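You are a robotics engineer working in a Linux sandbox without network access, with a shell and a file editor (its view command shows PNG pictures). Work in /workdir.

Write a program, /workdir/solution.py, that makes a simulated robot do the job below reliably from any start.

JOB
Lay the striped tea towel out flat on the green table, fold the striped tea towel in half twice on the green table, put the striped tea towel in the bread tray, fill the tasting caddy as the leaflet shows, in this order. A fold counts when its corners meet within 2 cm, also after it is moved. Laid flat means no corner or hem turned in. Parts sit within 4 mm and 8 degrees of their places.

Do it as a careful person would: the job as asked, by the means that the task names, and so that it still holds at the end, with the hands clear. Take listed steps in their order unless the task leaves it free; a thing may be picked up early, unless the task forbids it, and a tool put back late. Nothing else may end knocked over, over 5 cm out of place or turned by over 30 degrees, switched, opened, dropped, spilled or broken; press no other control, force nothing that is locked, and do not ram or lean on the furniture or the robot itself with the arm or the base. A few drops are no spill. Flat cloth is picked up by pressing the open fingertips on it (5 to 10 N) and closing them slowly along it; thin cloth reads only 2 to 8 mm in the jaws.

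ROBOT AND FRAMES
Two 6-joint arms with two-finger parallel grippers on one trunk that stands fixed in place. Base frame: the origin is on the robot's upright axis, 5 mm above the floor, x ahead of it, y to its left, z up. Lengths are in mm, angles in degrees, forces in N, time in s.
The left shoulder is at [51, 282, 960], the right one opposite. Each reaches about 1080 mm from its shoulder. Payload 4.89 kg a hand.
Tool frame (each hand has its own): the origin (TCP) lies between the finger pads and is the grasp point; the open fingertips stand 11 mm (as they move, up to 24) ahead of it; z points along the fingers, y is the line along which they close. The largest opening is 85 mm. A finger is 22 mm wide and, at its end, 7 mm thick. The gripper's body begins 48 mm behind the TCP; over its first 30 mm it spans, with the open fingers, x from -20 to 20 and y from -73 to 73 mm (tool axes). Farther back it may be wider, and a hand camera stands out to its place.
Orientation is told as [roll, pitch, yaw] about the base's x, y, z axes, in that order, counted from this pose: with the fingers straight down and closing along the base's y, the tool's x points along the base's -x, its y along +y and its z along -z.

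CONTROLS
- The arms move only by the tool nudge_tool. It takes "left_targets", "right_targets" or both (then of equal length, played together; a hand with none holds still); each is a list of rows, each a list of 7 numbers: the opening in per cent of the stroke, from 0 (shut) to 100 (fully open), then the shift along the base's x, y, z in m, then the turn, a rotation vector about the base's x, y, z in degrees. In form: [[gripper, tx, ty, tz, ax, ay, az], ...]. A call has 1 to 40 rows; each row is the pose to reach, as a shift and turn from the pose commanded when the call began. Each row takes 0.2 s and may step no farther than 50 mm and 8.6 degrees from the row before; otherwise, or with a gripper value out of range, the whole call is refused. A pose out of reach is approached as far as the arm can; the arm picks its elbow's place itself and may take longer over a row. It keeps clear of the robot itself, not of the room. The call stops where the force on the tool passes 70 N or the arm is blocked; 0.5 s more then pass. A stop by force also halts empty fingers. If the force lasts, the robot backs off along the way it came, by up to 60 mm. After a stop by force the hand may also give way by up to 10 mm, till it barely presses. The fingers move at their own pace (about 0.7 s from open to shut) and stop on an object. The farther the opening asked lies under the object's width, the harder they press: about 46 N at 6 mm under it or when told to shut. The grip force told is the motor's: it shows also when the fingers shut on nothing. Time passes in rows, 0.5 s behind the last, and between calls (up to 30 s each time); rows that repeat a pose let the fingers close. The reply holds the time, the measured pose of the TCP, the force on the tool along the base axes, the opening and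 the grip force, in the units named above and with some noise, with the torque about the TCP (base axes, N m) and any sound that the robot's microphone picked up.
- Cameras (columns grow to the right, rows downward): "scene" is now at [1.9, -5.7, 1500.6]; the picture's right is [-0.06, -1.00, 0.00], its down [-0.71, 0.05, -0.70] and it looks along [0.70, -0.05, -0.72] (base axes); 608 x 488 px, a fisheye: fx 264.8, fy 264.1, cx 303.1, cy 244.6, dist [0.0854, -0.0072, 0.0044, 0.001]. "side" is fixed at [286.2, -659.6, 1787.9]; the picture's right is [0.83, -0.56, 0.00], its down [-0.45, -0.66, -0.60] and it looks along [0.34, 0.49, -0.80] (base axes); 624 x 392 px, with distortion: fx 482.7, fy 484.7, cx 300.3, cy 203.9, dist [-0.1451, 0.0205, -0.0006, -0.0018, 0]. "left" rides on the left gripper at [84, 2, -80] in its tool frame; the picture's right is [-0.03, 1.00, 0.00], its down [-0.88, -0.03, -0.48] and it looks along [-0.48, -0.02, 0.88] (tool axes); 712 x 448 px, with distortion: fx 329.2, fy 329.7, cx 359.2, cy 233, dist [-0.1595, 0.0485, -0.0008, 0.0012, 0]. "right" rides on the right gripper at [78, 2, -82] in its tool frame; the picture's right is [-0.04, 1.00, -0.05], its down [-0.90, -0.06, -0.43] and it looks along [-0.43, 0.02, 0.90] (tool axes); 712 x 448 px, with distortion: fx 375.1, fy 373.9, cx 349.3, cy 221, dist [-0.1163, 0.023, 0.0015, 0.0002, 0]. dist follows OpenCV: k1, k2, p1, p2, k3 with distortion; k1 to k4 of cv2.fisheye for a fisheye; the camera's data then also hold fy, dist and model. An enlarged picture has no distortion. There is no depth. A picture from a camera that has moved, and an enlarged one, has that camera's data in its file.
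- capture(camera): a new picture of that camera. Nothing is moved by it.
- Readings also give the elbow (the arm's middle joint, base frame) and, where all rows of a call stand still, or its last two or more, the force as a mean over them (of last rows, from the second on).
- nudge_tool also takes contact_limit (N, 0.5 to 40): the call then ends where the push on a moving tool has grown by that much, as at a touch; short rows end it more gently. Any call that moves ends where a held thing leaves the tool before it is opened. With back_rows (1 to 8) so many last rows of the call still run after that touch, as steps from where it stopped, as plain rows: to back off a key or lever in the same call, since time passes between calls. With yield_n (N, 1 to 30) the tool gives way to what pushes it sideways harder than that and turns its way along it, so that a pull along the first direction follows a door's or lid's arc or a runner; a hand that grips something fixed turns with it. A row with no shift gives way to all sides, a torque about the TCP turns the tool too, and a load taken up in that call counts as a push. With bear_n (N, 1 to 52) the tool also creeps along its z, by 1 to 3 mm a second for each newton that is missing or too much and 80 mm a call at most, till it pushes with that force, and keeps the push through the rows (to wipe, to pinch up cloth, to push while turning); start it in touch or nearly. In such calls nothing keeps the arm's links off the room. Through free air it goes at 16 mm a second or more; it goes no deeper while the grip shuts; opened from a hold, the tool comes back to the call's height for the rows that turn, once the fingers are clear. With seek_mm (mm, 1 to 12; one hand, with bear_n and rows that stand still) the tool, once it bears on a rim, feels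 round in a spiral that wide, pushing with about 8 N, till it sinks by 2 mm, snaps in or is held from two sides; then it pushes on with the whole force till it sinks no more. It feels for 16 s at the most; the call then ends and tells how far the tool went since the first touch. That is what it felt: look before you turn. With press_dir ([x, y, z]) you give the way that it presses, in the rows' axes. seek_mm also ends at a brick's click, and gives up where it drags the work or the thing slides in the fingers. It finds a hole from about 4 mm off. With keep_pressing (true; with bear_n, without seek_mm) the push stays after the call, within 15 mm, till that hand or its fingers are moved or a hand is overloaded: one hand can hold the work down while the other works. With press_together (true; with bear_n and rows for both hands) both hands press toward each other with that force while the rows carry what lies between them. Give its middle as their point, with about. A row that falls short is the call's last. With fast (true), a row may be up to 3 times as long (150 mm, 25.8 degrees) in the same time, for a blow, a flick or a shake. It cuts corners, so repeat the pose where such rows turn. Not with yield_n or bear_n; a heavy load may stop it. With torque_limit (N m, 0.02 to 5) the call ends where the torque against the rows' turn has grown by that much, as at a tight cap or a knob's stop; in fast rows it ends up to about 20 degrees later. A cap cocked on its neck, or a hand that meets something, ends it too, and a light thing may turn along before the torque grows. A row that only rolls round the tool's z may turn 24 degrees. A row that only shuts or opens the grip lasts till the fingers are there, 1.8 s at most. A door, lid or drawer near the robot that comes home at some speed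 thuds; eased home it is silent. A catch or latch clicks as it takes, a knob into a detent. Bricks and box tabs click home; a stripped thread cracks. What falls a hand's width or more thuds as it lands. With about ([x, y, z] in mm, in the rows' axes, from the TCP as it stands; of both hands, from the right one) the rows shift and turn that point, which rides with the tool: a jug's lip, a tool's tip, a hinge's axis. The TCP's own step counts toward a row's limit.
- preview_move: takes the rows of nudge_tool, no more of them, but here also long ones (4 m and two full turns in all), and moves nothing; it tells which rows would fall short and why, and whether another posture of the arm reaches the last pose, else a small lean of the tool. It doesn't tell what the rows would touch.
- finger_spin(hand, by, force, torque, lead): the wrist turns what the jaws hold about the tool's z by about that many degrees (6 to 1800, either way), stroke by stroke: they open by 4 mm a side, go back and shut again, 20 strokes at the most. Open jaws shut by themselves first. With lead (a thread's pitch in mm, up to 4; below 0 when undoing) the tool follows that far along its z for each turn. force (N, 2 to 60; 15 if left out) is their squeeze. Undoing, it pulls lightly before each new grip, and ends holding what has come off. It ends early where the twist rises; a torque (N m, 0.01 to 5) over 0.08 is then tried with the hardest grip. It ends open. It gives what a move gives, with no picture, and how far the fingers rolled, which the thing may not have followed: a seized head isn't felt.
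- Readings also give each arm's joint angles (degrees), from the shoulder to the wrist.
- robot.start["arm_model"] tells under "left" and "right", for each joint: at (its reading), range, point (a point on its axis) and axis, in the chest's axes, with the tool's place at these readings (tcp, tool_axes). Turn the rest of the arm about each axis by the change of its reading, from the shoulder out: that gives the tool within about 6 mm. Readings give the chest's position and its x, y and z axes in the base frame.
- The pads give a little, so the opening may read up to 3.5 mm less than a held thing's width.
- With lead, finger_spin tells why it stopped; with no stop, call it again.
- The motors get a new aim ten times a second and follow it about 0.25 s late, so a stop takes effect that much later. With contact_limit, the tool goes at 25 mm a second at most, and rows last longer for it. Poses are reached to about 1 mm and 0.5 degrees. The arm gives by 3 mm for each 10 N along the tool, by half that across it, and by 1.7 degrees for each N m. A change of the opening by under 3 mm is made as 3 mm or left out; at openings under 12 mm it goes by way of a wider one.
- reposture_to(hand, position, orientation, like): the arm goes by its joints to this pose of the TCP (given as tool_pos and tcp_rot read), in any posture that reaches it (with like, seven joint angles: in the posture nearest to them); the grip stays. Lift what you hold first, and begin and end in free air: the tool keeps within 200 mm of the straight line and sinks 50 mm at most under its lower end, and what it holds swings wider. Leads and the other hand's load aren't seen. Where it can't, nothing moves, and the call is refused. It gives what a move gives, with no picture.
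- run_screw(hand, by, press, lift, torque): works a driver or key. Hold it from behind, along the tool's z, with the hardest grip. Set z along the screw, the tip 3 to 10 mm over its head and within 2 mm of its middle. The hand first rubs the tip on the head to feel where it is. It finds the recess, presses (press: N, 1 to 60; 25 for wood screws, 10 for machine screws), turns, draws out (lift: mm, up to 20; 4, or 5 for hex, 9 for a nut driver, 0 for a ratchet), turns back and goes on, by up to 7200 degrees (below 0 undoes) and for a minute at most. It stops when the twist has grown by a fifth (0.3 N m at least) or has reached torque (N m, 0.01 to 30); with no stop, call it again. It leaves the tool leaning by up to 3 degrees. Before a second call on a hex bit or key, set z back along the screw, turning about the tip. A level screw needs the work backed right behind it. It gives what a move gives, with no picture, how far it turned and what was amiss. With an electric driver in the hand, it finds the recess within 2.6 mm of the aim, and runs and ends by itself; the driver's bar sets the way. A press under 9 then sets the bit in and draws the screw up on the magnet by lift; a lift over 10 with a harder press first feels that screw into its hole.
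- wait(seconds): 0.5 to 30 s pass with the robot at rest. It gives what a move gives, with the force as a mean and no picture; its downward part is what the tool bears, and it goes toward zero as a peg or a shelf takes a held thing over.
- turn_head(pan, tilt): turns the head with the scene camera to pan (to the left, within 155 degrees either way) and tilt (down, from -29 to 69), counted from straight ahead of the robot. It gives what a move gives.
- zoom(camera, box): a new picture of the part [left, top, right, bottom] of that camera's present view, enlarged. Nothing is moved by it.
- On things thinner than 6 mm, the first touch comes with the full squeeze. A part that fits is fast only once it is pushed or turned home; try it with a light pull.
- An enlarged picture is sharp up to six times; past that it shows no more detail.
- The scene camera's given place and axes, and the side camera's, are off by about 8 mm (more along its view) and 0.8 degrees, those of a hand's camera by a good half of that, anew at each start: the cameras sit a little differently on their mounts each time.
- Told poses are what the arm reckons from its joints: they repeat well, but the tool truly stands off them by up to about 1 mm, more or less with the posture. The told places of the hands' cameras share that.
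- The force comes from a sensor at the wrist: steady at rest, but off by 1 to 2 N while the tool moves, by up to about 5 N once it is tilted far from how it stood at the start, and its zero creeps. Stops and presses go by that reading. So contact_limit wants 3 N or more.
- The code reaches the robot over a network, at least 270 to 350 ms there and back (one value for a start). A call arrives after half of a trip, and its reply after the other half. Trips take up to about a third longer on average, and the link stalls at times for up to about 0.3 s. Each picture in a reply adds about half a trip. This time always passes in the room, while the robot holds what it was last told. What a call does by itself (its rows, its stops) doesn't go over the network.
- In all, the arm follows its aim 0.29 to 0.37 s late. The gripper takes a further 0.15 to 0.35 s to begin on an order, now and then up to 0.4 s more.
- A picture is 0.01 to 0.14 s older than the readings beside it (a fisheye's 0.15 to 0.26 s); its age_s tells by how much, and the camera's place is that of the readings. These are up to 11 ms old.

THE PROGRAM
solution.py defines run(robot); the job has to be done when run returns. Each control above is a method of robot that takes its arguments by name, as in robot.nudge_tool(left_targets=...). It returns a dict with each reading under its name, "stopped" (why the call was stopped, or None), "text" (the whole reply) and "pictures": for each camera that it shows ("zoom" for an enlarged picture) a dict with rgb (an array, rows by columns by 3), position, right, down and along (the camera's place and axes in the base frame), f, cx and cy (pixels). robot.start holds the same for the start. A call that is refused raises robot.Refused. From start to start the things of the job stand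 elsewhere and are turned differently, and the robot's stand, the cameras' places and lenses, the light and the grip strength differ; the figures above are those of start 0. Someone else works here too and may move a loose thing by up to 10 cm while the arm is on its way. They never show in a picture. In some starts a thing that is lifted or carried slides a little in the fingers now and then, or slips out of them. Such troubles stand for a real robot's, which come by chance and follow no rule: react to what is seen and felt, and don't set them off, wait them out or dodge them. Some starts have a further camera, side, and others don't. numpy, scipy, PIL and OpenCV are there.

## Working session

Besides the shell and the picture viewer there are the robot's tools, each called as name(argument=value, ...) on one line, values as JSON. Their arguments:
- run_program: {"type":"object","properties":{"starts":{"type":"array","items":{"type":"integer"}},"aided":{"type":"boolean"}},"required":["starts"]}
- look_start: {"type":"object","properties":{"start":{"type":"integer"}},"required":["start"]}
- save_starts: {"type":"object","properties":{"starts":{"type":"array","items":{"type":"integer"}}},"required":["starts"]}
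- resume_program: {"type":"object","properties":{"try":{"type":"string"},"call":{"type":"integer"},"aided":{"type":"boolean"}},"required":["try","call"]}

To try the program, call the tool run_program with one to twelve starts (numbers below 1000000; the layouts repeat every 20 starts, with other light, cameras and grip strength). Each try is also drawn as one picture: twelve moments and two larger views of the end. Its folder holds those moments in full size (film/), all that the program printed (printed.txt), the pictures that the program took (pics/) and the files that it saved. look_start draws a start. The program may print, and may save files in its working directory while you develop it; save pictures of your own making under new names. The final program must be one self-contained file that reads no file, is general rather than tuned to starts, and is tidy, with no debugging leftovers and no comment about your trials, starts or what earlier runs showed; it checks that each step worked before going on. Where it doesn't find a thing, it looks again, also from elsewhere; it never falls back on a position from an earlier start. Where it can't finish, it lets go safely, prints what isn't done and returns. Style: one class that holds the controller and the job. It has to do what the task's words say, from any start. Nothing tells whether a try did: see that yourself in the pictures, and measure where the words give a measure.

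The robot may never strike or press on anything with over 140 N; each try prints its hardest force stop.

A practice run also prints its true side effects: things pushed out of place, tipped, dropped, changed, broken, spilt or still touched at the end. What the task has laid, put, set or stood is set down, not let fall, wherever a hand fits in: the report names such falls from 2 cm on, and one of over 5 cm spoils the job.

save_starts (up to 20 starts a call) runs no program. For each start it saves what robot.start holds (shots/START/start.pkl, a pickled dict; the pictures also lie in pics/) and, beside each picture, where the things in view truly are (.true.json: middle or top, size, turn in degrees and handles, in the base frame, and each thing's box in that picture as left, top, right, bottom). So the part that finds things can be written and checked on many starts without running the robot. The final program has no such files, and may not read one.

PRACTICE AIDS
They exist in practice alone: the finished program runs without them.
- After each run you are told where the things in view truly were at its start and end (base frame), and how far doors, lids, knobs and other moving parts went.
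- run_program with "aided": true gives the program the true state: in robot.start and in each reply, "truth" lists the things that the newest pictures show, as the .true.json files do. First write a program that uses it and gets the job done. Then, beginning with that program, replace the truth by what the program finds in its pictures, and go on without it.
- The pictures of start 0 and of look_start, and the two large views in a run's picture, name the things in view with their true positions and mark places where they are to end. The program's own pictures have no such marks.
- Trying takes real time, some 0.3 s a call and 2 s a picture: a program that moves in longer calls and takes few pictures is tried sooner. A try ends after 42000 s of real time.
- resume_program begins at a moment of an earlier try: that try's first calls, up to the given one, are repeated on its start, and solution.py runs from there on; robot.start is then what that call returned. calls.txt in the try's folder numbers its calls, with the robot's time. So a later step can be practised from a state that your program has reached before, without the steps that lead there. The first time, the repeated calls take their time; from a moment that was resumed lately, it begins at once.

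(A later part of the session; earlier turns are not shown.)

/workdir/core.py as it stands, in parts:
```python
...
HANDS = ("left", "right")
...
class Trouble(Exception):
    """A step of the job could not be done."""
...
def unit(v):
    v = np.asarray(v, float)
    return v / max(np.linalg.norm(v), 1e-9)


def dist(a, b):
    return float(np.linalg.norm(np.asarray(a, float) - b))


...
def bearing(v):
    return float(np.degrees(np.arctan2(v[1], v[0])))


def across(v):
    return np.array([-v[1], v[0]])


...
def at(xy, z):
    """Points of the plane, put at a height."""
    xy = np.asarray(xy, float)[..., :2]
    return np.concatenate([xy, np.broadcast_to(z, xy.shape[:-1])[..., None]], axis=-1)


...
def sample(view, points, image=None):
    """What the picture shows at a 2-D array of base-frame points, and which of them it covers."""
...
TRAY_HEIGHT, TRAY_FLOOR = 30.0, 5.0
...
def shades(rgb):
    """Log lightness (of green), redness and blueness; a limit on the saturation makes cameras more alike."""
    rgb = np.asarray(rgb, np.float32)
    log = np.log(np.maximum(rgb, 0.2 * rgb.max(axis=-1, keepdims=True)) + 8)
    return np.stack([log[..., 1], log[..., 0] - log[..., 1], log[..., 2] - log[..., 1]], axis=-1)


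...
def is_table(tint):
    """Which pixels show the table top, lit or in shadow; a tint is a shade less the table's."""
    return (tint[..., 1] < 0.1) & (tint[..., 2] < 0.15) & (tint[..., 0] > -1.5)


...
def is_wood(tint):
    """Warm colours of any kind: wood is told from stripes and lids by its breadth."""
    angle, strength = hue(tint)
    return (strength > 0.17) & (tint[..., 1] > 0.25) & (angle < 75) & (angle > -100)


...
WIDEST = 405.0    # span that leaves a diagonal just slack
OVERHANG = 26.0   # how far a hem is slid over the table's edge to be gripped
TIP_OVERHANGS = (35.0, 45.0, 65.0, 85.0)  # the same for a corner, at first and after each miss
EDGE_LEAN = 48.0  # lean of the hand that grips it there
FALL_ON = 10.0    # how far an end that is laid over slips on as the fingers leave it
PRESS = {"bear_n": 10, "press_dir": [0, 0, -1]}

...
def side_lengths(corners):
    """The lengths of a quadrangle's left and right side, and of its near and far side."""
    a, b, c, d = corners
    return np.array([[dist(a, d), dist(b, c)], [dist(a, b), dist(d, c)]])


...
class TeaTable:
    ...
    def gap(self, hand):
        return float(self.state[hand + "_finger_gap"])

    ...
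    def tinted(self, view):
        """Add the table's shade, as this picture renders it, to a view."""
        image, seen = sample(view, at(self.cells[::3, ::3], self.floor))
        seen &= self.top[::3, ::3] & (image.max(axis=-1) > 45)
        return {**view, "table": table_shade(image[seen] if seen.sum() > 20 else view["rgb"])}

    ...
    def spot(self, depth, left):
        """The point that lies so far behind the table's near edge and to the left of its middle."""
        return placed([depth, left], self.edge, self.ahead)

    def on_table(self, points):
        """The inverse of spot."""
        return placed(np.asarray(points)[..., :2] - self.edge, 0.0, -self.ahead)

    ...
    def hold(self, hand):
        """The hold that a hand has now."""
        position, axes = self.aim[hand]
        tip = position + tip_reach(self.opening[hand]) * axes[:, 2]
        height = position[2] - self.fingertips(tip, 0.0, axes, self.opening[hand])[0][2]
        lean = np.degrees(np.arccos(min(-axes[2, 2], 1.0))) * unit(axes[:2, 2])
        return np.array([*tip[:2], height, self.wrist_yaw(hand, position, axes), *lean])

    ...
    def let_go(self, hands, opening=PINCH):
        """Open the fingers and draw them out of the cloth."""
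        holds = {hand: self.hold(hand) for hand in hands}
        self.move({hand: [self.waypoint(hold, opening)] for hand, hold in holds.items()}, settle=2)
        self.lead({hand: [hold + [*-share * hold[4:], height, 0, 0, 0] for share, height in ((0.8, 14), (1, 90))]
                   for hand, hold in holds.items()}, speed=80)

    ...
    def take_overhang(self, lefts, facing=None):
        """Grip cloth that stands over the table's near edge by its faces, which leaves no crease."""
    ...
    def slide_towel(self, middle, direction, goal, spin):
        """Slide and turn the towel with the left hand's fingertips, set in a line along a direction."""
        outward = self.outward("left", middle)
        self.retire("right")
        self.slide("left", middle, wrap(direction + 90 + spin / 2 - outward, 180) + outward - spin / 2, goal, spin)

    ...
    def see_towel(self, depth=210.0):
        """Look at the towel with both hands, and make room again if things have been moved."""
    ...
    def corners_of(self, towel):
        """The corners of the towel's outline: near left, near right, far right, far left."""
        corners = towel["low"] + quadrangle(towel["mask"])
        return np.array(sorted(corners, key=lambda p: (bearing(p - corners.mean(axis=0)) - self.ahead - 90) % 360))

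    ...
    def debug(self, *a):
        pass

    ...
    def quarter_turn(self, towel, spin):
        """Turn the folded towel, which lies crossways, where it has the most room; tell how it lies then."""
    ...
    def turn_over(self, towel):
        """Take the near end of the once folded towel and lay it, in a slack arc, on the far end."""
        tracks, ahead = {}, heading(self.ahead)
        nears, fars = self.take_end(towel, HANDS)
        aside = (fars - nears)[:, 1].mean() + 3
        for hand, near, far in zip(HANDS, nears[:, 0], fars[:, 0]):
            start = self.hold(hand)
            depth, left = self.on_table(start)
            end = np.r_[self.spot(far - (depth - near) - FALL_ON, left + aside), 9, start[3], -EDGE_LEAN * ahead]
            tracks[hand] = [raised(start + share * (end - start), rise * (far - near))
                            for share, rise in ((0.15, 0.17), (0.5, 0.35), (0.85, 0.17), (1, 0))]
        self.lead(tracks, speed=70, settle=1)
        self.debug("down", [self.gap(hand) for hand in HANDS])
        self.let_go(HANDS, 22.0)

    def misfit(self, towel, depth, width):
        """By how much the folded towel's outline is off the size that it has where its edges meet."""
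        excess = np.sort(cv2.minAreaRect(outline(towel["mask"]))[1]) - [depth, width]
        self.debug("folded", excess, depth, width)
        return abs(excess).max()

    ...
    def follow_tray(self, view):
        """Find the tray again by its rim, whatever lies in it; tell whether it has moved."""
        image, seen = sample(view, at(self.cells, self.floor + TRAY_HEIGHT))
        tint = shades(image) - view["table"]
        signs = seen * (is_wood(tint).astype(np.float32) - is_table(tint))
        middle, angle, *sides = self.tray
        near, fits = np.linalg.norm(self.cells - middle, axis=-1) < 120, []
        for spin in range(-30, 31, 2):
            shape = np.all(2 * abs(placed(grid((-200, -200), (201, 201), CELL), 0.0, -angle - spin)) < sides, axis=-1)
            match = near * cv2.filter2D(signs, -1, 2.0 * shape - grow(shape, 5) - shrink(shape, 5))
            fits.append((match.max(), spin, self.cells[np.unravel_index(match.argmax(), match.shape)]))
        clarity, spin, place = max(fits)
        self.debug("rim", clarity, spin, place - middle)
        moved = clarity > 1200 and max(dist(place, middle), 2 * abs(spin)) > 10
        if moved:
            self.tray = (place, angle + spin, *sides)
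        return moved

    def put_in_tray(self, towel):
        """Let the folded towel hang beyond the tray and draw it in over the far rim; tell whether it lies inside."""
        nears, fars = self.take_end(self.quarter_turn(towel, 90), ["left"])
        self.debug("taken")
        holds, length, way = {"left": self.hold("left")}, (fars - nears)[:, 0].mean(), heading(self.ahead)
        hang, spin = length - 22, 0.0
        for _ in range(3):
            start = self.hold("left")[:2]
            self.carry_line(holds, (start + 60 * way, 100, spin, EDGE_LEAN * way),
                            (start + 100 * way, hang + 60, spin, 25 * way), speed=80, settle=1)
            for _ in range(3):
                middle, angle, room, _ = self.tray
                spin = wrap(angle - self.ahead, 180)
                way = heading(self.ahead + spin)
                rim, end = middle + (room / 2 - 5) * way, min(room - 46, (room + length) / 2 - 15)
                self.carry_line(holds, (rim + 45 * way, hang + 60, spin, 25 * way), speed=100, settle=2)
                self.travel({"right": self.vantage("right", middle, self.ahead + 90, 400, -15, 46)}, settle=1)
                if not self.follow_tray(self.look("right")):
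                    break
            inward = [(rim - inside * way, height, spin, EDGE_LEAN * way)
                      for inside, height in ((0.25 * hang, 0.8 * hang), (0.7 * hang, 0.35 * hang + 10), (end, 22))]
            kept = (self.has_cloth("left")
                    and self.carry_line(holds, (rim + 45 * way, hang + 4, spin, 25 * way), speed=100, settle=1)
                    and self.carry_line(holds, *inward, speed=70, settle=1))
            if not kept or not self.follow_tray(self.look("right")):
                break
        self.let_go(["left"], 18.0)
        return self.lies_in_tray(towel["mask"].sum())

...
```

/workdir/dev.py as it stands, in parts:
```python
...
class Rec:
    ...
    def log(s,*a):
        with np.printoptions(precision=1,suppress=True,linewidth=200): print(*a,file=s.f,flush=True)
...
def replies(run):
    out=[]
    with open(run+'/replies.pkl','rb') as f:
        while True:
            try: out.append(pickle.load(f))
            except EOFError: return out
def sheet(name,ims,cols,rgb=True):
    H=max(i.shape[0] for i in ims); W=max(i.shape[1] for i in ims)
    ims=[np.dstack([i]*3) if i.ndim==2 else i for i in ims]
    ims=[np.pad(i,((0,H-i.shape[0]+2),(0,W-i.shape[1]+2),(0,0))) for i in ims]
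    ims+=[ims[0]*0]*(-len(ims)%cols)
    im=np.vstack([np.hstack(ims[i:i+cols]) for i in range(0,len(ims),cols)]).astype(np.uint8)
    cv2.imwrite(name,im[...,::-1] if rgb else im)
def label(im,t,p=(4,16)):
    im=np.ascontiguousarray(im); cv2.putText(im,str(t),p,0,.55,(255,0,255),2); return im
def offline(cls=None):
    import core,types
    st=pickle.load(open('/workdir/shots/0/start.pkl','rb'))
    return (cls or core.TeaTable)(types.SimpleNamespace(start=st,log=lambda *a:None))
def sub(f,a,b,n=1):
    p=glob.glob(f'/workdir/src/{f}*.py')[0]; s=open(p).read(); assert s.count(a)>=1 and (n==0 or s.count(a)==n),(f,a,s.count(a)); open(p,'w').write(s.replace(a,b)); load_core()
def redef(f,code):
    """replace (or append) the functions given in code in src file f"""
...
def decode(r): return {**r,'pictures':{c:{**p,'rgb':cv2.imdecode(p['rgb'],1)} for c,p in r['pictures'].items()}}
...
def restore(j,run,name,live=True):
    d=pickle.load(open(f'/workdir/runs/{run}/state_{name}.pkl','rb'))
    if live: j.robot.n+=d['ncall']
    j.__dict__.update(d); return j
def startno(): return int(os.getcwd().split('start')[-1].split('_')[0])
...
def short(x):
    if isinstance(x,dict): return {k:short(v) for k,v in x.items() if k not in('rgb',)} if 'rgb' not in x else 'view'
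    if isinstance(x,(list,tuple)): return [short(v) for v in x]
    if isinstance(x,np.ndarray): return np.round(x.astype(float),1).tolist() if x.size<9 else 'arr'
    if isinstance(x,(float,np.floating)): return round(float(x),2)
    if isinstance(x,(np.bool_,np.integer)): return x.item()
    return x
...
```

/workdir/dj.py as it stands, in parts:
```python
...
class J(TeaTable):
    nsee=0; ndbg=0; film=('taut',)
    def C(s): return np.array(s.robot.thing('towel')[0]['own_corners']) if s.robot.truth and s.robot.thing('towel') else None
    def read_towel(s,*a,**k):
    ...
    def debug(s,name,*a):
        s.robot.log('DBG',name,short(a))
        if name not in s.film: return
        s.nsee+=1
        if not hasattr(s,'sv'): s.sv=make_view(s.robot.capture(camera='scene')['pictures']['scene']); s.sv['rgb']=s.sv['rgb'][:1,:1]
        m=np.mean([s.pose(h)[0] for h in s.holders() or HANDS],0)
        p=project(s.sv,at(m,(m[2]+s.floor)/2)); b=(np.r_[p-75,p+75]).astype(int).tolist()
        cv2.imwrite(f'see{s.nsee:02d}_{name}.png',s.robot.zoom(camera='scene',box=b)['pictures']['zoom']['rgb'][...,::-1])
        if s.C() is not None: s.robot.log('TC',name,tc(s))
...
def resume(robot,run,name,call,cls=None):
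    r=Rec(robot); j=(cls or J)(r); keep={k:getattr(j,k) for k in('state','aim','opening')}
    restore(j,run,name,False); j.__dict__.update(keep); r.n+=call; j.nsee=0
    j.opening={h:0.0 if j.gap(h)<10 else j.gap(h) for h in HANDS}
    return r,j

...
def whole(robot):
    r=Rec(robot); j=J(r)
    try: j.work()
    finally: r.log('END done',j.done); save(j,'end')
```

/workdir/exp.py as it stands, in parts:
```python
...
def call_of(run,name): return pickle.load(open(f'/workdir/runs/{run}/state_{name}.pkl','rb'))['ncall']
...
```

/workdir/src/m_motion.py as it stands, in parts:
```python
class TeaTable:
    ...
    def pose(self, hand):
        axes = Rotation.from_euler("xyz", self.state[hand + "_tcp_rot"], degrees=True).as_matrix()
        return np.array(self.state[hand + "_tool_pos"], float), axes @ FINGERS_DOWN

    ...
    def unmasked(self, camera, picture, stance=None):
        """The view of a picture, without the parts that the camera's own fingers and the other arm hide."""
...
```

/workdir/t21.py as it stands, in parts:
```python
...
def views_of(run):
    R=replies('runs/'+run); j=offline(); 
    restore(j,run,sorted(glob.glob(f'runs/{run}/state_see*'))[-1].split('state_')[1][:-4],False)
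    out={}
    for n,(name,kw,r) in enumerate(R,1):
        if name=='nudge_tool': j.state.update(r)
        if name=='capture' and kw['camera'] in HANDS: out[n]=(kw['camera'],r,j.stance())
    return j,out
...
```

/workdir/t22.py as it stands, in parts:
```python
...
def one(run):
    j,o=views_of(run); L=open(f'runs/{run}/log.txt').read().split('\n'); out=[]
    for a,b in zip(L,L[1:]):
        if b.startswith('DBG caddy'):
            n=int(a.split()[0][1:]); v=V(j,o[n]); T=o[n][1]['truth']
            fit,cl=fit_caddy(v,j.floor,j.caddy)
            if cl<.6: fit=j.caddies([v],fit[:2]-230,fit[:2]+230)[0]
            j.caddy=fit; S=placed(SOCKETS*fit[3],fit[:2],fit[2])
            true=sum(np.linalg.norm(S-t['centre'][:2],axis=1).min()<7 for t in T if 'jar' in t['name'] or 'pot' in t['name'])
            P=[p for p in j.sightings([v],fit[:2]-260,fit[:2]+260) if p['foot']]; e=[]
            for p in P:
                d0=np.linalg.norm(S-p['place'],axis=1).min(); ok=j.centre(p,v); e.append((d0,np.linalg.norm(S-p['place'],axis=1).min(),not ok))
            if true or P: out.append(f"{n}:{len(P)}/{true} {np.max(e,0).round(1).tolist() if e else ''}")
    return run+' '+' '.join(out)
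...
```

```bash
cd /workdir && for d in runs/055_start5[5679] runs/055_start60 runs/054_start53; do echo $d; grep "^TC\|^DBG" $d/log.txt | grep -B1 -A1 "DBG ends\|DBG down\|DBG folded" | grep -v "^--" | cut -c1-160; done
```

```text
runs/055_start55
DBG spread? [[206.5, 207.2], [294.6, 297.6], -0.21, 0.25, 1.2]
DBG folded [[-0.3, 0.5, 0.5, 3.5], 206.8, 294.14]
TC top [[8, 22, 2], [290, 55, 6], [290, 56, 1], [8, 22, 1]] [0.49, 754.0]
DBG ends [[5.6, 25.0, 30.0, -179.7], [291.2, 57.9, 320.2, -143.3]]
TC top [[-21, 54, -3], [270, 43, 7], [269, 43, 1], [-20, 53, -6]] [0.49, 752.0]
DBG ends [[-17.2, 59.3, -27.1, -148.3], [270.0, 47.8, 265.2, -157.5]]
TC top [[-22, 53, -12], [267, 46, 7], [267, 46, 1], [-20, 54, -15]] [0.48, 752.0]
DBG ends [[-20.3, 58.5, -28.0, -149.4], [267.0, 49.7, 264.4, -156.5]]
DBG pinched [[2.3, 2.3]]
DBG down [[2.3, 2.3]]
TC top [[269, 41, 12], [271, 45, 4], [270, 45, 1], [265, 41, 15]] [0.26, 760.0]
DBG folded [[-1.1, 0.9, 2.1, 0.5], 147.07, 206.8]
TC top [[70, 13, 12], [66, 15, 4], [66, 14, 1], [69, 9, 14]] [0.26, 759.0]
DBG ends [[64.0, 15.3, 57.1, -132.0], [267.9, 12.2, 266.9, -136.3]]
TC top [[-18, 23, 7], [-22, 23, 1], [-12, 22, -12], [-19, 18, 8]] [0.26, 758.0]
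DBG ends [[-20.3, 24.3, -27.3, -123.6], [183.6, 27.2, 182.6, -124.1]]
DBG pinched [[4.0]]
runs/055_start56
DBG spread? [[203.9, 206.8], [295.1, 298.8], 0.51, 0.28, 1.2]
DBG folded [[-2.8, 0.1, 3.3, 7.0], 206.7, 291.75]
TC top [[29, 62, 2], [288, 70, 11], [285, 73, 2], [19, 58, 1]] [0.47, 763.0]
DBG ends [[20.0, 59.0, 18.2, -149.4], [291.2, 69.8, 316.1, -133.3]]
TC top [[-14, 51, -10], [251, 48, 11], [249, 52, 2], [-18, 47, -20]] [0.48, 756.0]
DBG ends [[-16.7, 49.6, -31.4, -161.3], [254.7, 48.8, 266.9, -154.0]]
TC top [[-15, 52, -11], [251, 48, 11], [250, 51, 2], [-19, 47, -20]] [0.48, 755.0]
DBG ends [[-16.6, 50.9, -32.5, -161.6], [254.8, 48.4, 265.8, -153.3]]
TC top [[-15, 52, -11], [252, 47, 11], [250, 51, 2], [-19, 48, -20]] [0.48, 754.0]
DBG ends [[-15.7, 51.0, -32.9, -161.0], [255.7, 48.2, 265.4, -154.4]]
TC top [[-17, 53, -11], [252, 47, 11], [250, 50, 2], [-20, 48, -21]] [0.48, 753.0]
DBG ends [[-15.7, 51.8, -34.8, -160.0], [255.7, 47.2, 263.6, -154.9]]
TC top [[-16, 53, -12], [252, 47, 11], [250, 50, 2], [-20, 48, -21]] [0.48, 753.0]
DBG ends [[-16.1, 51.9, -35.1, -159.9], [255.2, 47.2, 263.3, -154.7]]
DBG pinched [[2.3, 1.9]]
DBG down [[2.3, 1.9]]
TC top [[260, 48, 11], [261, 44, 4], [261, 46, 1], [262, 46, 14]] [0.25, 758.0]
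DBG folded [[-0.7, 0.9, -1.4, -0.4], 145.87, 206.7]
TC top [[62, 28, 10], [66, 30, 4], [64, 30, 1], [63, 30, 13]] [0.24, 756.0]
DBG ends [[60.5, 33.3, 53.8, -109.6], [263.7, 29.7, 270.5, -111.5]]
TC top [[-21, 13, 7], [-15, 15, 0], [-16, 16, -4], [-18, 16, 11]] [0.25, 755.0]
DBG ends [[-18.9, 18.7, -29.2, -125.9], [184.3, 16.9, 187.5, -123.8]]
TC top [[-22, 14, 7], [-16, 16, 1], [-18, 16, -5], [-19, 16, 11]] [0.24, 755.0]
DBG ends [[-19.6, 18.8, -30.5, -125.7], [183.6, 16.9, 186.2, -124.1]]
DBG pinched [[3.4]]
runs/055_start57
DBG spread? [[204.8, 211.8], [306.4, 292.8], 2.18, 0.31, 1.2]
DBG folded [[2.1, 9.2, 12.7, -0.9], 202.65, 293.71]
TC top [[290, 80, 0], [19, 50, 0], [0, 9, 2], [275, 78, 0]] [0.48, 756.0]
DBG ends [[-2.9, 45.9, 44.7, -158.4], [292.1, 79.6, 321.2, -118.2]]
TC top [[268, 73, 0], [-10, 83, -8], [-25, 47, -25], [252, 72, 0]] [0.48, 756.0]
DBG ends [[-27.4, 83.0, -14.3, -122.7], [269.4, 74.0, 265.0, -131.1]]
TC top [[265, 76, 0], [-10, 83, -14], [-21, 47, -34], [249, 75, 0]] [0.48, 755.0]
DBG ends [[-31.0, 83.2, -16.9, -121.0], [265.9, 77.1, 262.5, -128.6]]
TC top [[264, 77, 0], [-11, 82, -15], [-20, 47, -36], [248, 76, 0]] [0.48, 755.0]
DBG ends [[-32.4, 82.7, -17.5, -121.0], [264.5, 77.6, 261.8, -128.3]]
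TC top [[263, 78, 0], [-11, 82, -15], [-18, 48, -38], [248, 77, 0]] [0.48, 755.0]
DBG ends [[-32.2, 82.5, -17.3, -121.5], [264.7, 77.8, 262.1, -128.6]]
DBG pinched [[2.4, 2.4]]
DBG down [[2.0, 2.4]]
TC top [[262, 87, 0], [250, 80, 12], [260, 47, 16], [246, 86, 0]] [0.24, 763.0]
DBG folded [[-6.5, 0.5, -2.3, 17.3], 146.86, 202.65]
TC top [[59, 35, 0], [66, 22, 12], [98, 32, 17], [61, 19, 0]] [0.24, 763.0]
DBG ends [[59.8, 39.4, 65.5, -104.5], [275.5, 34.0, 252.5, -114.3]]
TC top [[-26, 46, -16], [-25, 36, 5], [9, 45, 17], [-22, 30, -17]] [0.24, 762.0]
DBG ends [[-31.4, 51.7, -14.9, -93.0], [184.4, 51.0, 172.3, -96.1]]
TC top [[-26, 46, -20], [-27, 34, 2], [5, 44, 16], [-19, 29, -24]] [0.24, 761.0]
DBG ends [[-34.6, 49.5, -17.1, -93.7], [181.2, 51.7, 170.1, -97.4]]
TC top [[-25, 46, -21], [-27, 34, 1], [5, 44, 16], [-19, 29, -24]] [0.24, 761.0]
DBG ends [[-34.6, 49.6, -16.5, -93.8], [181.2, 51.8, 170.7, -97.2]]
TC top [[-25, 46, -21], [-28, 35, 0], [5, 45, 17], [-19, 30, -24]] [0.24, 761.0]
DBG ends [[-34.3, 49.3, -16.5, -92.7], [181.5, 51.7, 170.7, -97.8]]
TC top [[-26, 46, -21], [-28, 35, 0], [4, 45, 17], [-19, 30, -25]] [0.24, 761.0]
DBG ends [[-34.6, 50.7, -16.4, -92.9], [181.2, 51.7, 170.8, -97.1]]
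DBG pinched [[3.6]]
runs/055_start59
runs/055_start60
DBG spread? [[209.1, 209.0], [296.0, 299.5], -0.12, 0.19, 1.2]
DBG folded [[1.2, 1.1, 0.1, 3.6], 207.9, 295.93]
TC top [[302, 63, 3], [19, 41, 3], [10, 44, 2], [300, 63, 1]] [0.5, 747.0]
DBG ends [[9.9, 48.9, 20.3, -161.3], [303.7, 65.4, 317.6, -143.3]]
TC top [[271, 67, 3], [-14, 65, -5], [-23, 70, -10], [270, 67, 1]] [0.5, 743.0]
DBG ends [[-21.7, 74.0, -27.5, -134.6], [272.5, 68.9, 270.3, -141.5]]
DBG pinched [[2.4, 2.4]]
DBG down [[2.4, 2.4]]
TC top [[272, 71, 3], [272, 58, 11], [271, 63, 13], [270, 71, 1]] [0.27, 753.0]
DBG folded [[2.2, 3.6, 0.5, 6.9], 147.96, 207.9]
TC top [[59, 26, 3], [72, 27, 11], [66, 25, 13], [59, 25, 1]] [0.25, 751.0]
DBG ends [[60.2, 30.4, 55.6, -120.2], [271.3, 26.2, 267.5, -125.4]]
TC top [[-23, 39, -5], [-12, 39, 9], [-18, 37, 10], [-20, 37, -12]] [0.26, 749.0]
DBG ends [[-23.6, 43.3, -26.1, -108.7], [187.6, 45.1, 185.8, -107.4]]
DBG pinched [[4.1]]
runs/054_start53
TC top [[283, 80, 3], [4, 36, 3], [4, 37, 1], [284, 81, 2]] [0.48, 760.0]
DBG ends [[0.3, 40.6, 37.8, -160.2], [286.6, 81.7, 325.1, -118.3]]
TC top [[263, 60, 3], [-25, 61, -5], [-22, 62, -10], [264, 60, 1]] [0.49, 757.0]
DBG ends [[-23.2, 68.7, -21.9, -139.3], [266.0, 62.1, 268.5, -141.1]]
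DBG pinched [[2.3, 2.3]]
DBG down [[2.3, 2.3]]
TC top [[260, 62, 3], [271, 57, 3], [265, 59, 8], [262, 63, 1]] [0.26, 768.0]
DBG folded [[3.3, 0.3, -3.4, 1.3], 146.07, 207.87]
TC top [[64, 31, 3], [70, 41, 3], [68, 35, 8], [64, 33, 1]] [0.25, 768.0]
DBG ends [[63.3, 38.5, 59.5, -106.5], [271.4, 35.0, 264.7, -113.7]]
TC top [[-21, 27, -3], [-15, 38, 0], [-18, 32, 6], [-20, 29, -5]] [0.25, 767.0]
DBG ends [[-22.7, 32.0, -22.9, -110.7], [185.4, 40.1, 182.5, -109.5]]
DBG pinched [[4.0]]
```

```bash
cd /workdir && cat > e.py <<'EOF'
from dev import *
sub('s_fold','''        image, seen = sample(view, at(self.cells, self.floor + TRAY_HEIGHT))
        tint = shades(image) - view["table"]
        signs = seen * (is_wood(tint).astype(np.float32) - is_table(tint))
        middle,''','''        signs = np.ones(self.top.shape, np.float32)
        for height in (TRAY_FLOOR, TRAY_HEIGHT):
            image, seen = sample(view, at(self.cells, self.floor + height))
            tint = shades(image) - view["table"]
            signs = np.minimum(signs, seen * (is_wood(tint).astype(np.float32) - is_table(tint)))
        middle,''')
EOF
python3 e.py; cat > t33.py <<'EOF'
import sys
from dj import *
import types
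run=sys.argv[1]
j=offline(J) if 'offline' in globals() else None
restore(j,run,'end',False)
j.debug=lambda *a:print(short(a))
R=replies('runs/'+run)
caps=[(k,r) for n,k,r in R if n=='capture'][-6:]
T=[t for t in caps[-1][1]['truth'] if 'tray' in t['name']]
print([(t['name'],t.get('centre'),t.get('size')) for t in T], j.tray)
tray=(np.array(T[0]['centre'][:2]),*j.tray[1:])
for k,r in caps:
    r=decode(r); j.state.update(r); j.tray=tray
    v=j.tinted(j.unmasked(k['camera'],r['pictures'][k['camera']]))
    print(k,end=' '); j.follow_tray(v)
EOF
grep -n "^def " dev.py | sed -n 1,12p; python3 t33.py 056_start53
```

```text
3:def load_core():
38:def pics(run):
44:def pic(f):
46:def replies(run):
52:def sheet(name,ims,cols,rgb=True):
59:def label(im,t,p=(4,16)):
61:def offline(cls=None):
65:def sub(f,a,b,n=1):
67:def redef(f,code):
78:def undef(f,*names):
85:def decode(r): return {**r,'pictures':{c:{**p,'rgb':cv2.imdecode(p['rgb'],1)} for c,p in r['pictures'].items()}}
86:def save(j,name):Traceback (most recent call last):
  File "/workdir/t33.py", line 6, in <module>
    restore(j,run,'end',False)
    ~~~~~~~^^^^^^^^^^^^^^^^^^^
  File "/workdir/dev.py", line 89, in restore
    d=pickle.load(open(f'/workdir/runs/{run}/state_{name}.pkl','rb'))
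                  ~~~~^^^^^^^^^^^^^^^^^^^^^^^^^^^^^^^^^^^^^^^^^^^^^^
FileNotFoundError: [Errno 2] No such file or directory: '/workdir/runs/056_start53/state_end.pkl'
```

```bash
cd /workdir && sed -i "s/restore(j,run,'end',False)/restore(j,run,sorted(glob.glob(f'runs\/{run}\/state_see*'))[-1].split('state_')[1][:-4],False)/" t33.py && python3 t33.py 056_start53; python3 t33.py 054_start53
```

```text
[('bread tray', None, [193.0, 268.0]), ('bread tray', [806.0, 307.0, 764.0], [204.0, 279.0, 32.0])] (array([805.53640747, 305.25750732]), -19.358993530273438, 280.9471435546875, 205.9293212890625)
[('bread tray', None, [193.0, 268.0]), ('bread tray', [806.0, 307.0, 764.0], [204.0, 279.0, 32.0])] (array([805.53640747, 305.25750732]), -19.358993530273438, 280.9471435546875, 205.9293212890625)Traceback (most recent call last):
  File "/workdir/t33.py", line 12, in <module>
    tray=(np.array(T[0]['centre'][:2]),*j.tray[1:])
                   ~~~~^^^^^^^^^^
KeyError: 'centre'
Traceback (most recent call last):
  File "/workdir/t33.py", line 12, in <module>
    tray=(np.array(T[0]['centre'][:2]),*j.tray[1:])
                   ~~~~^^^^^^^^^^
KeyError: 'centre'
```

```bash
cd /workdir && sed -i "s/T\[0\]\['centre'\]/T[1]['centre']/" t33.py && python3 t33.py 056_start53; python3 t33.py 054_start53;  python3 t33.py 055_start55
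```

```text
[('bread tray', None, [193.0, 268.0]), ('bread tray', [806.0, 307.0, 764.0], [204.0, 279.0, 32.0])] (array([805.53640747, 305.25750732]), -19.358993530273438, 280.9471435546875, 205.9293212890625)
{'camera': 'left'} ['rim', 711.0, 2, [-3.5, -2.0]]
{'camera': 'right'} ['rim', 454.0, -22, [-56.0, -97.0]]
{'camera': 'right'} ['rim', 3368.0, 0, [-1.0, 3.0]]
{'camera': 'right'} ['rim', 3339.0, 0, [-1.0, 3.0]]
{'camera': 'right'} ['rim', 2975.0, 0, [-1.0, 3.0]]
{'camera': 'left'} ['rim', 3574.0, 0, [1.5, -2.0]]
[('bread tray', None, [193.0, 268.0]), ('bread tray', [806.0, 307.0, 764.0], [204.0, 279.0, 32.0])] (array([805.53640747, 305.25750732]), -19.358993530273438, 280.9471435546875, 205.9293212890625)
{'camera': 'right'} ['rim', 389.0, -24, [11.5, -29.5]]
{'camera': 'left'} ['rim', 700.0, 2, [-3.5, -2.0]]
{'camera': 'right'} ['rim', 456.0, -22, [-56.0, -99.5]]
{'camera': 'right'} ['rim', 263.0, -30, [6.5, -22.0]]
{'camera': 'right'} ['rim', 266.0, -30, [4.0, -24.5]]
{'camera': 'left'} ['rim', 3627.0, 0, [1.5, -2.0]]
[('bread tray', None, [201.0, 269.0])] (array([782.4541626 , 242.90612793]), -7.594642639160156, 280.3192443847656, 213.31224060058594)Traceback (most recent call last):
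  File "/workdir/t33.py", line 12, in <module>
    tray=(np.array(T[1]['centre'][:2]),*j.tray[1:])
                   ~^^^
IndexError: list index out of range
```

```bash
cd /workdir && cat > t34.py <<'EOF'
import glob,re,numpy as np
for f in sorted(glob.glob('runs/0[345]*/log.txt')):
    L=open(f).read().split('\n')
    for i,l in enumerate(L):
        if l.startswith('DBG taken'):
            g=[x for x in L[:i] if x.startswith('DBG pinched')][-1:]
            tc=[x for x in L[:i] if x.startswith('TC top')][-1:]
            gs=[re.findall(r' g([\d.]+)',x)[0] for x in L[i:i+25] if 'nudge_tool' in x and ' L[' in x][:5]
            j=next((k for k in range(i,len(L)) if L[k].startswith('DBG tray')),None)
            if j is None: continue
            t=[x for x in L[i:j] if 'TRUE' in x]
            out=[]
            for x in t:
                C=np.array(eval(x.split('TRUE ')[1].split(' open')[0])); out.append(int(max(np.linalg.norm(a-b) for a in C for b in C)))
            print(f[5:-8],g,gs,out,tc[0][7:80] if tc else '')
EOF
python3 t34.py
```

```text
049_start43 [] ['4.0', '4.0', '4.0', '4.0', '18.0'] [22, 21, 22, 19] [[25, 68, 0], [29, 65, 5], [27, 58, 6], [18, 49, 1]] [0.26, 749.0]
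051_start45 ['DBG pinched [[3.6, 4.3]]'] ['2.8', '2.8', '2.8', '2.8', '18.1'] [23, 40, 43, 29] [[225, 5, 2], [217, 6, 2], [223, 3, 7], [228, -14, 2]] [0.25, 758.0]
051_start46 ['DBG pinched [[3.6, 3.1]]'] ['2.9', '2.9', '2.9', '2.9', '18.0'] [22, 33, 31, 19] [[222, 65, 2], [216, 70, 4], [229, 52, 12], [223, 48, 2]] [0.25, 759.0]
051_start53 ['DBG pinched [[2.7, 3.6]]'] ['3.6', '3.6', '3.6', '3.6', '17.6'] [25, 66, 64, 23] [[19, 19, 7], [27, 27, 1], [27, 31, 2], [32, 37, 4]] [0.26, 767.0]
054_start53 ['DBG pinched [[4.0]]'] ['4.0', '3.6', '3.6', '4.0', '18.1'] [9, 35, 13, 11] [[-21, 27, -3], [-15, 38, 0], [-18, 32, 6], [-20, 29, -5]] [0.25, 767.0]
055_start55 ['DBG pinched [[4.0]]'] ['4.0', '4.0', '4.0', '4.0', '4.0'] [77, 32, 76, 77, 32, 75, 76, 31, 8] [[-18, 23, 7], [-22, 23, 1], [-12, 22, -12], [-19, 18, 8]] [0.26, 758.0]
055_start56 ['DBG pinched [[3.4]]'] ['3.4', '3.4', '3.4', '3.4', '3.4'] [32, 15, 33, 32, 15, 33, 33, 16, 10] [[-22, 14, 7], [-16, 16, 1], [-18, 16, -5], [-19, 16, 11]] [0.24, 755.0]
055_start57 ['DBG pinched [[3.6]]'] ['3.6', '3.6', '3.6', '3.6', '3.6'] [56, 56, 44, 42] [[-26, 46, -21], [-28, 35, 0], [4, 45, 17], [-19, 30, -25]] [0.24, 761.0]
055_start60 ['DBG pinched [[4.1]]'] ['4.1', '4.1', '4.1', '4.1', '4.1'] [69, 66, 21, 16] [[-23, 39, -5], [-12, 39, 9], [-18, 37, 10], [-20, 37, -12]] [0.26, 749.0
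056_start53 ['DBG pinched [[3.6]]'] ['3.6', '3.6', '3.6', '3.6', '3.6'] [76, 73, 79, 76] [[-14, 35, 1], [-18, 28, 1], [-18, 25, 5], [-14, 37, -1]] [0.25, 763.0]
```

```bash
cd /workdir && cat > t35.py <<'EOF'
from dj import *
ims=[]
for run in sys.argv[1:]:
    j=offline(J); restore(j,run,sorted(glob.glob(f'runs/{run}/state_see*'))[-1].split('state_')[1][:-4],False)
    L=open(f'runs/{run}/log.txt').read().split('\n')
    i=[k for k,l in enumerate(L) if l.startswith('DBG taken')][-1]
    e=next(k for k in range(i,len(L)) if L[k].startswith('DBG tray'))
    n0=sum(l.startswith('#') for l in L[:i]); n1=sum(l.startswith('#') for l in L[:e])
    R=replies('runs/'+run)[n0:n1]; print(run); c=0
    for n,k,r in R:
        if n=='capture':
            r=decode(r); j.state.update(r); T=[t for t in r.get('truth',[]) if 'towel' in t['name']]
            p,A=j.pose('left'); tip=p+24*A[:,2]
            if T:
                C=np.array(T[0]['own_corners']); print(' tip',np.r_[j.on_table(tip),tip[2]-j.floor].round(),'rel',np.c_[j.on_table(C)-j.on_table(tip),C[:,2]-tip[2]].round().astype(int).tolist())
    caps=[decode(r)['pictures'][k['camera']]['rgb'] for n,k,r in R if n=='capture']
    ims+=[label(cv2.resize(caps[q],None,fx=.8,fy=.8),run) for q in (0,-2,-1)]
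sheet('v/a.png',ims,3)
EOF
python3 t35.py 056_start53 055_start55 055_start60 055_start56
```

```text
056_start53
 tip [134.  62. 282.] rel [[243, 227, -25], [254, 222, -15], [262, 219, -9], [205, 186, -49]]
 tip [134.  62. 282.] rel [[240, 215, -26], [249, 209, -17], [257, 206, -11], [201, 177, -49]]
 tip [134.  62. 282.] rel [[-8, 300, -266], [-13, 294, -258], [-14, 291, -251], [-15, 222, -275]]
 tip [134.  62. 282.] rel [[-9, 299, -275], [-14, 294, -270], [-16, 293, -261], [-16, 223, -275]]
055_start55
 tip [135.  54. 286.] rel [[227, 247, -26], [191, 220, -39], [189, 193, -62], [235, 241, -23]]
 tip [135.  54. 286.] rel [[-48, 259, -254], [-56, 257, -265], [-58, 251, -278], [-45, 253, -248]]
 tip [135.  54. 286.] rel [[226, 227, -28], [194, 208, -40], [187, 176, -63], [233, 222, -24]]
 tip [135.  54. 286.] rel [[228, 246, -28], [195, 225, -40], [189, 193, -63], [236, 240, -24]]
 tip [135.  54. 286.] rel [[-47, 258, -254], [-56, 257, -265], [-57, 250, -278], [-44, 253, -248]]
 tip [135.  54. 286.] rel [[226, 227, -28], [194, 209, -41], [188, 178, -64], [234, 222, -24]]
 tip [135.  54. 286.] rel [[227, 246, -28], [195, 226, -41], [189, 195, -63], [237, 240, -24]]
 tip [135.  54. 286.] rel [[-47, 258, -254], [-56, 256, -266], [-57, 250, -278], [-44, 253, -249]]
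 tip [135.  54. 286.] rel [[-54, 257, -273], [-58, 257, -277], [-57, 254, -280], [-55, 252, -272]]
055_start60
 tip [126.  76. 284.] rel [[215, 197, -19], [227, 194, -28], [223, 188, -15], [165, 170, -46]]
 tip [126.  76. 284.] rel [[211, 182, -21], [223, 179, -30], [218, 174, -17], [162, 159, -46]]
 tip [126.  76. 284.] rel [[-3, 331, -261], [11, 325, -259], [0, 323, -257], [-6, 328, -272]]
 tip [126.  76. 284.] rel [[-4, 333, -277], [8, 328, -269], [-1, 326, -270], [-4, 331, -279]]
055_start56
 tip [128.  45. 285.] rel [[257, 297, -18], [250, 291, -31], [239, 279, -31], [261, 301, -21]]
 tip [128.  45. 285.] rel [[15, 253, -250], [17, 251, -261], [15, 247, -262], [16, 256, -249]]
 tip [128.  45. 285.] rel [[258, 279, -17], [253, 273, -31], [242, 259, -31], [263, 282, -20]]
 tip [128.  45. 285.] rel [[257, 296, -17], [252, 290, -31], [241, 276, -31], [261, 299, -20]]
 tip [128.  45. 285.] rel [[15, 252, -249], [18, 250, -261], [16, 246, -262], [17, 254, -249]]
 tip [128.  45. 285.] rel [[258, 279, -17], [253, 274, -31], [242, 259, -32], [262, 282, -20]]
 tip [128.  45. 285.] rel [[257, 295, -16], [251, 290, -30], [241, 275, -31], [261, 299, -19]]
 tip [128.  45. 285.] rel [[16, 252, -249], [19, 250, -261], [16, 247, -262], [18, 255, -248]]
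 tip [128.  45. 285.] rel [[9, 247, -271], [17, 251, -277], [15, 249, -279], [11, 250, -269]]
```

View /workdir/v/a.png

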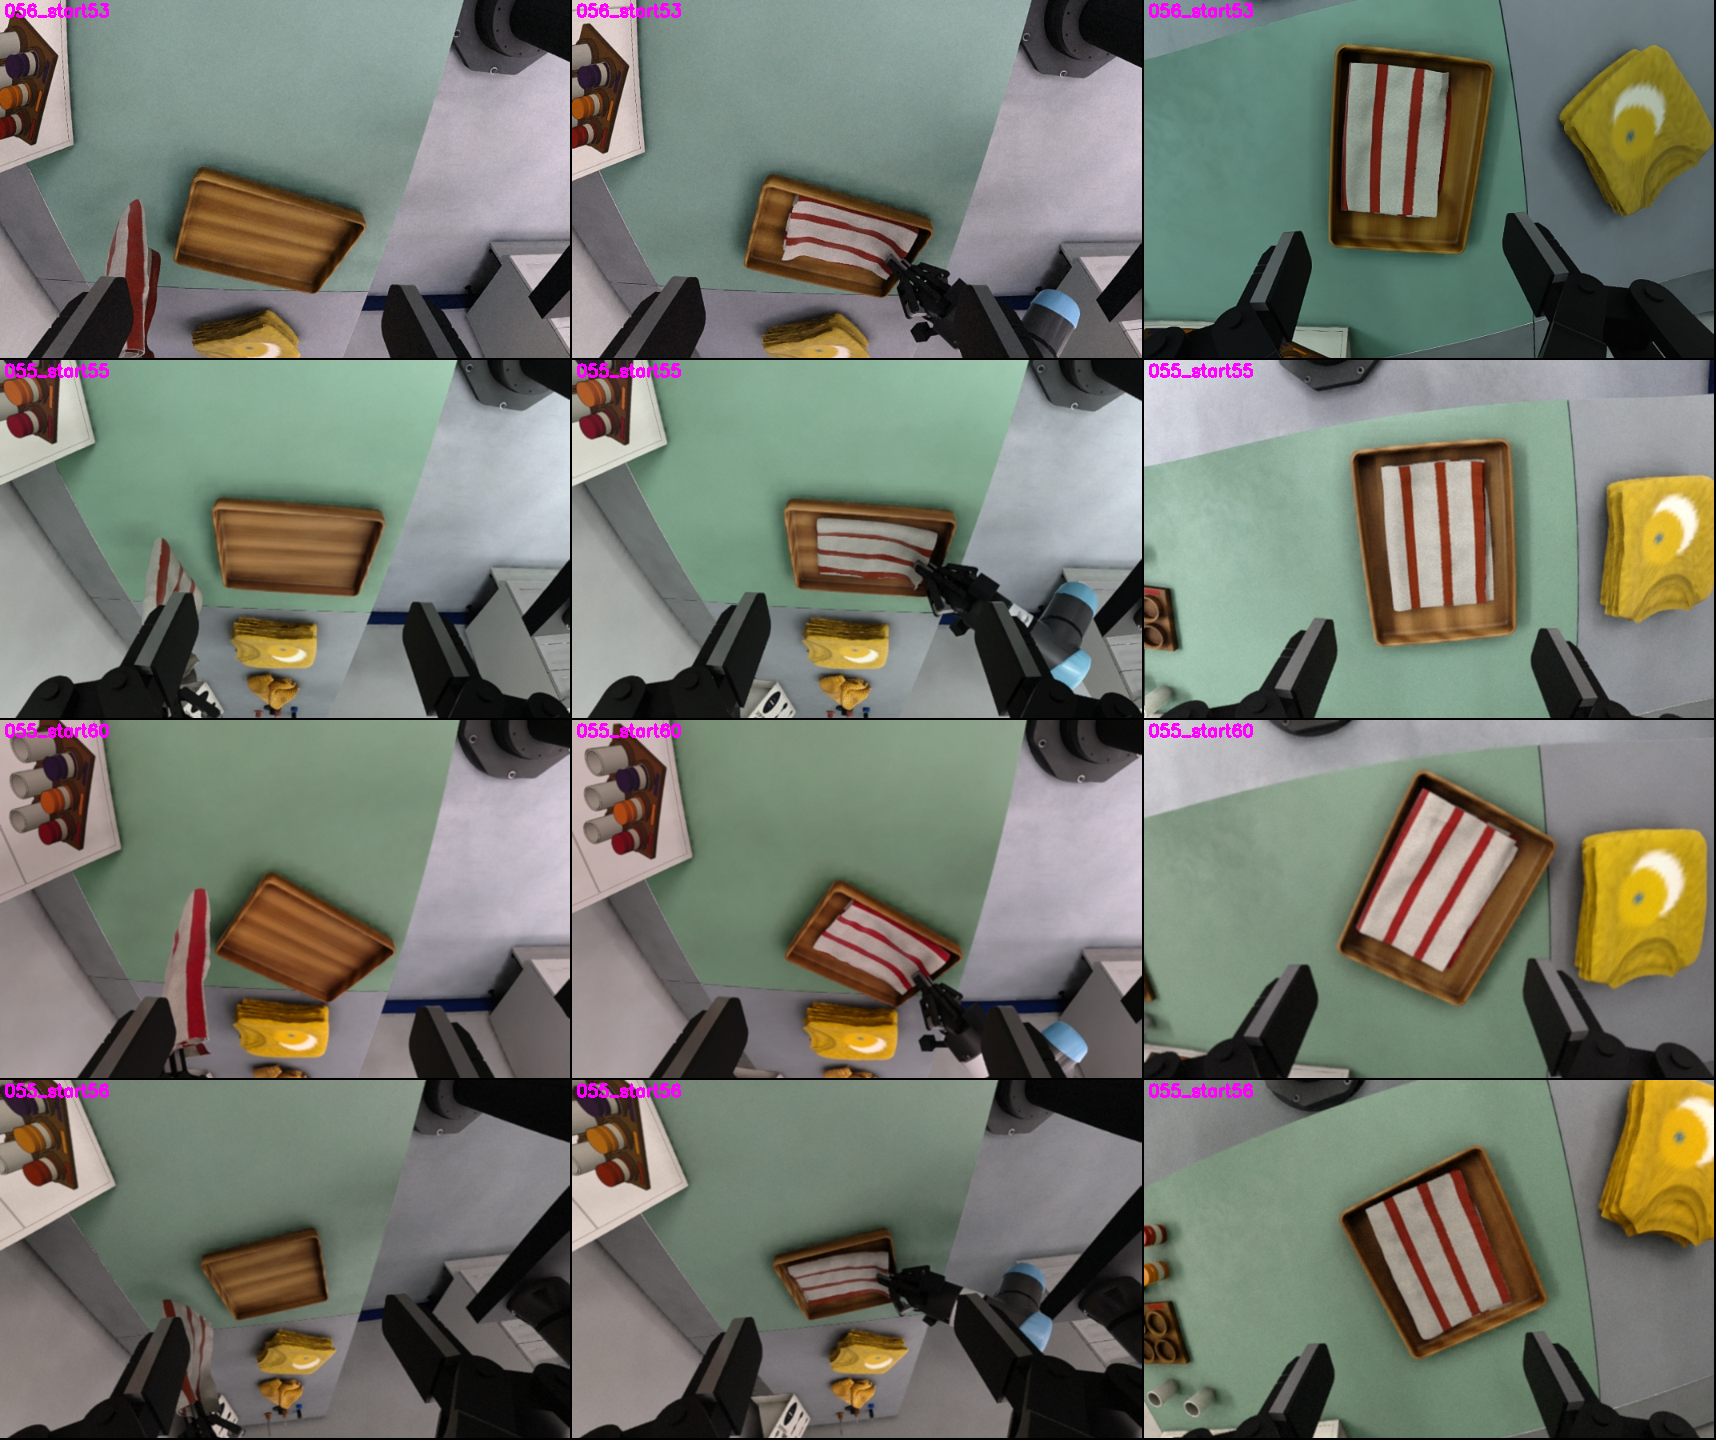

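```bash
cd /workdir && cat > e.py <<'EOF'
from dev import *
sub('d_towel','FALL_ON = 10.0    #','FALL_ON = 6.0     #')
redef('s_fold','''
    def take_end(self, towel, grips, overhang):
        """Slide the near end of the folded towel over the table's edge and grip all its layers.

        Each hand grips at a share of that end, counted from the left. Tell where the near and the far
        corners then lie on the table, the left ones first.
        """
        lengths = side_lengths(self.corners_of(towel))[0]
        for attempt in range(7):
            corners = self.on_table(self.corners_of(towel))
            fars = corners[[3, 2]]
            nears = np.array([far + length * unit(near - far) for near, far, length in zip(corners, fars, lengths)])
            near, far = nears.mean(axis=0), fars.mean(axis=0)
            self.debug("ends", nears.ravel(), fars.ravel())
            if max(abs(near[0] + overhang), abs(bearing(far - near))) > 3 + attempt:
                self.slide_towel(self.spot(*(near + far) / 2), self.ahead + bearing(far - near),
                                 self.spot(lengths.mean() / 2 - overhang, self.bed), -bearing(far - near))
            elif self.take_overhang({hand: np.interp(share, [0, 1], nears[:, 1]) for hand, share in grips.items()}):
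                self.debug("pinched", [self.gap(hand) for hand in grips])
                return nears, fars
            else:
                self.let_go(grips)
            towel = self.see_towel(130.0)
        raise Trouble("the folded towel could not be gripped")
''')
sub('s_fold','self.take_end(towel, HANDS)','self.take_end(towel, {"left": 0.12, "right": 0.88}, OVERHANG)')
sub('s_fold','self.take_end(self.quarter_turn(towel, 90), ["left"])','self.take_end(self.quarter_turn(towel, 90), {"left": PACKET_GRIP}, OVERHANG + 4)')
sub('s_fold','''        hang, spin = length - 22, 0.0
''','''        hang, aside, spin = length - overhang + 4, (0.5 - PACKET_GRIP) * dist(*nears), 0.0
'''.replace('overhang + 4','OVERHANG'))
sub('s_fold','''                rim, end = middle + (room / 2 - 5) * way, min(room - 46, (room + length) / 2 - 15)
''','''                rim = middle + (room / 2 - 5) * way + aside * across(way)
                end = min(room - 50, (room + length) / 2 - 19)
''')
sub('d_towel','PRESS = {','''PACKET_GRIP = 0.33  # the folded towel is carried off its middle, or its loose corners would flop over
PRESS = {''')
EOF
python3 e.py; cat > solution.py <<'EOF'
import sys; sys.path.insert(0,"/workdir")
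from exp import *
ST={45:'see20',46:'see22',53:'see18',54:'see21'}
class K(J):
    film=('rim',)
    def follow_tray(s,view):
        h=s.hold('left'); s.robot.log('NOTE hold',np.r_[s.on_table(h),h[2:]].round(),tc(s))
        return super().follow_tray(view)
def run(robot):
    n=startno(); run=f'051_start{n}'
    r,j=resume(robot,run,ST[n],call_of(run,ST[n]),K)
    t=j.see_towel(130.)
    L,W=side_lengths(j.corners_of(t)).mean(1)
    j.turn_over(j.quarter_turn(t,-90))
    t=j.see_towel(130.)
    j.misfit(t,W/2,L)
    j.put_in_tray(t); r.log('END done')
EOF
```

```text
(no output)
```

resume_program(try="051_start53", call=187, aided=true)

```text
start 53: the program ran to its end; ended at 697 s after 66 calls; force stops 0; side effects: none; picture: runs/057_start53/film.png
truly, at the start (base frame, mm): striped tea towel middle [786.0, 7.0, 769.0], its own corners [[880.0, -36.0, 749.0], [855.0, 19.0, 763.0], [639.0, -32.0, 749.0], [732.0, 42.0, 785.0]], 19% lying open; green table top [880.0, 28.0, 748.0], turned -91.0 degrees; bread tray top [806.0, 307.0, 753.0], turned -109.0 degrees; strawberry jam jar middle [671.0, -154.0, 769.0], turned 174.0 degrees; spoon pot middle [862.0, -173.0, 772.0], turned 146.0 degrees; marmalade jar middle [698.0, -251.0, 769.0], turned -173.0 degrees; spoon pot middle [938.0, -208.0, 772.0], turned -143.0 degrees; blueberry jam jar middle [638.0, -339.0, 769.0], turned 167.0 degrees; spoon pot middle [941.0, -350.0, 772.0], turned 153.0 degrees; dowel middle [848.0, -501.0, 824.0], turned -172.0 degrees; plain mini bagel middle [632.0, -477.0, 760.0], turned -136.0 degrees; dowel middle [855.0, -549.0, 824.0], turned -172.0 degrees; cocoa mini bagel middle [722.0, -546.0, 760.0], turned -43.0 degrees; green tea mini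 bagel middle [644.0, -569.0, 760.0], turned 26.0 degrees; dowel middle [862.0, -595.0, 824.0], turned -172.0 degrees; bread tray middle [806.0, 307.0, 764.0], turned -109.0 degrees
truly, at the end (base frame, mm): striped tea towel middle [795.0, 318.0, 757.0], its own corners [[720.0, 410.0, 756.0], [716.0, 407.0, 756.0], [714.0, 403.0, 760.0], [722.0, 411.0, 754.0]], 26% lying open; green table top [880.0, 28.0, 748.0], turned -91.0 degrees; bread tray top [806.0, 307.0, 753.0], turned -109.0 degrees; strawberry jam jar middle [699.0, -362.0, 769.0], turned 156.0 degrees; spoon pot middle [613.0, -278.0, 772.0], turned 143.0 degrees; marmalade jar middle [698.0, -251.0, 769.0], turned -173.0 degrees; spoon pot middle [929.0, -265.0, 772.0], turned -147.0 degrees; blueberry jam jar middle [638.0, -339.0, 769.0], turned 167.0 degrees; spoon pot middle [941.0, -350.0, 772.0], turned 153.0 degrees; bread tray middle [806.0, 307.0, 764.0], turned -109.0 degrees; plain mini bagel middle [632.0, -477.0, 760.0], turned -136.0 degrees; green tea mini bagel middle [644.0, -569.0, 760.0], turned 26.0 degrees; cocoa mini bagel middle [722.0, -546.0, 760.0], turned -43.0 degrees; collar middle [631.0, -725.0, 756.0], turned 140.0 degrees; plain mini bagel middle [727.0, -627.0, 760.0], turned -180.0 degrees; folded yellow t-shirt middle [856.0, 659.0, 797.0]
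```

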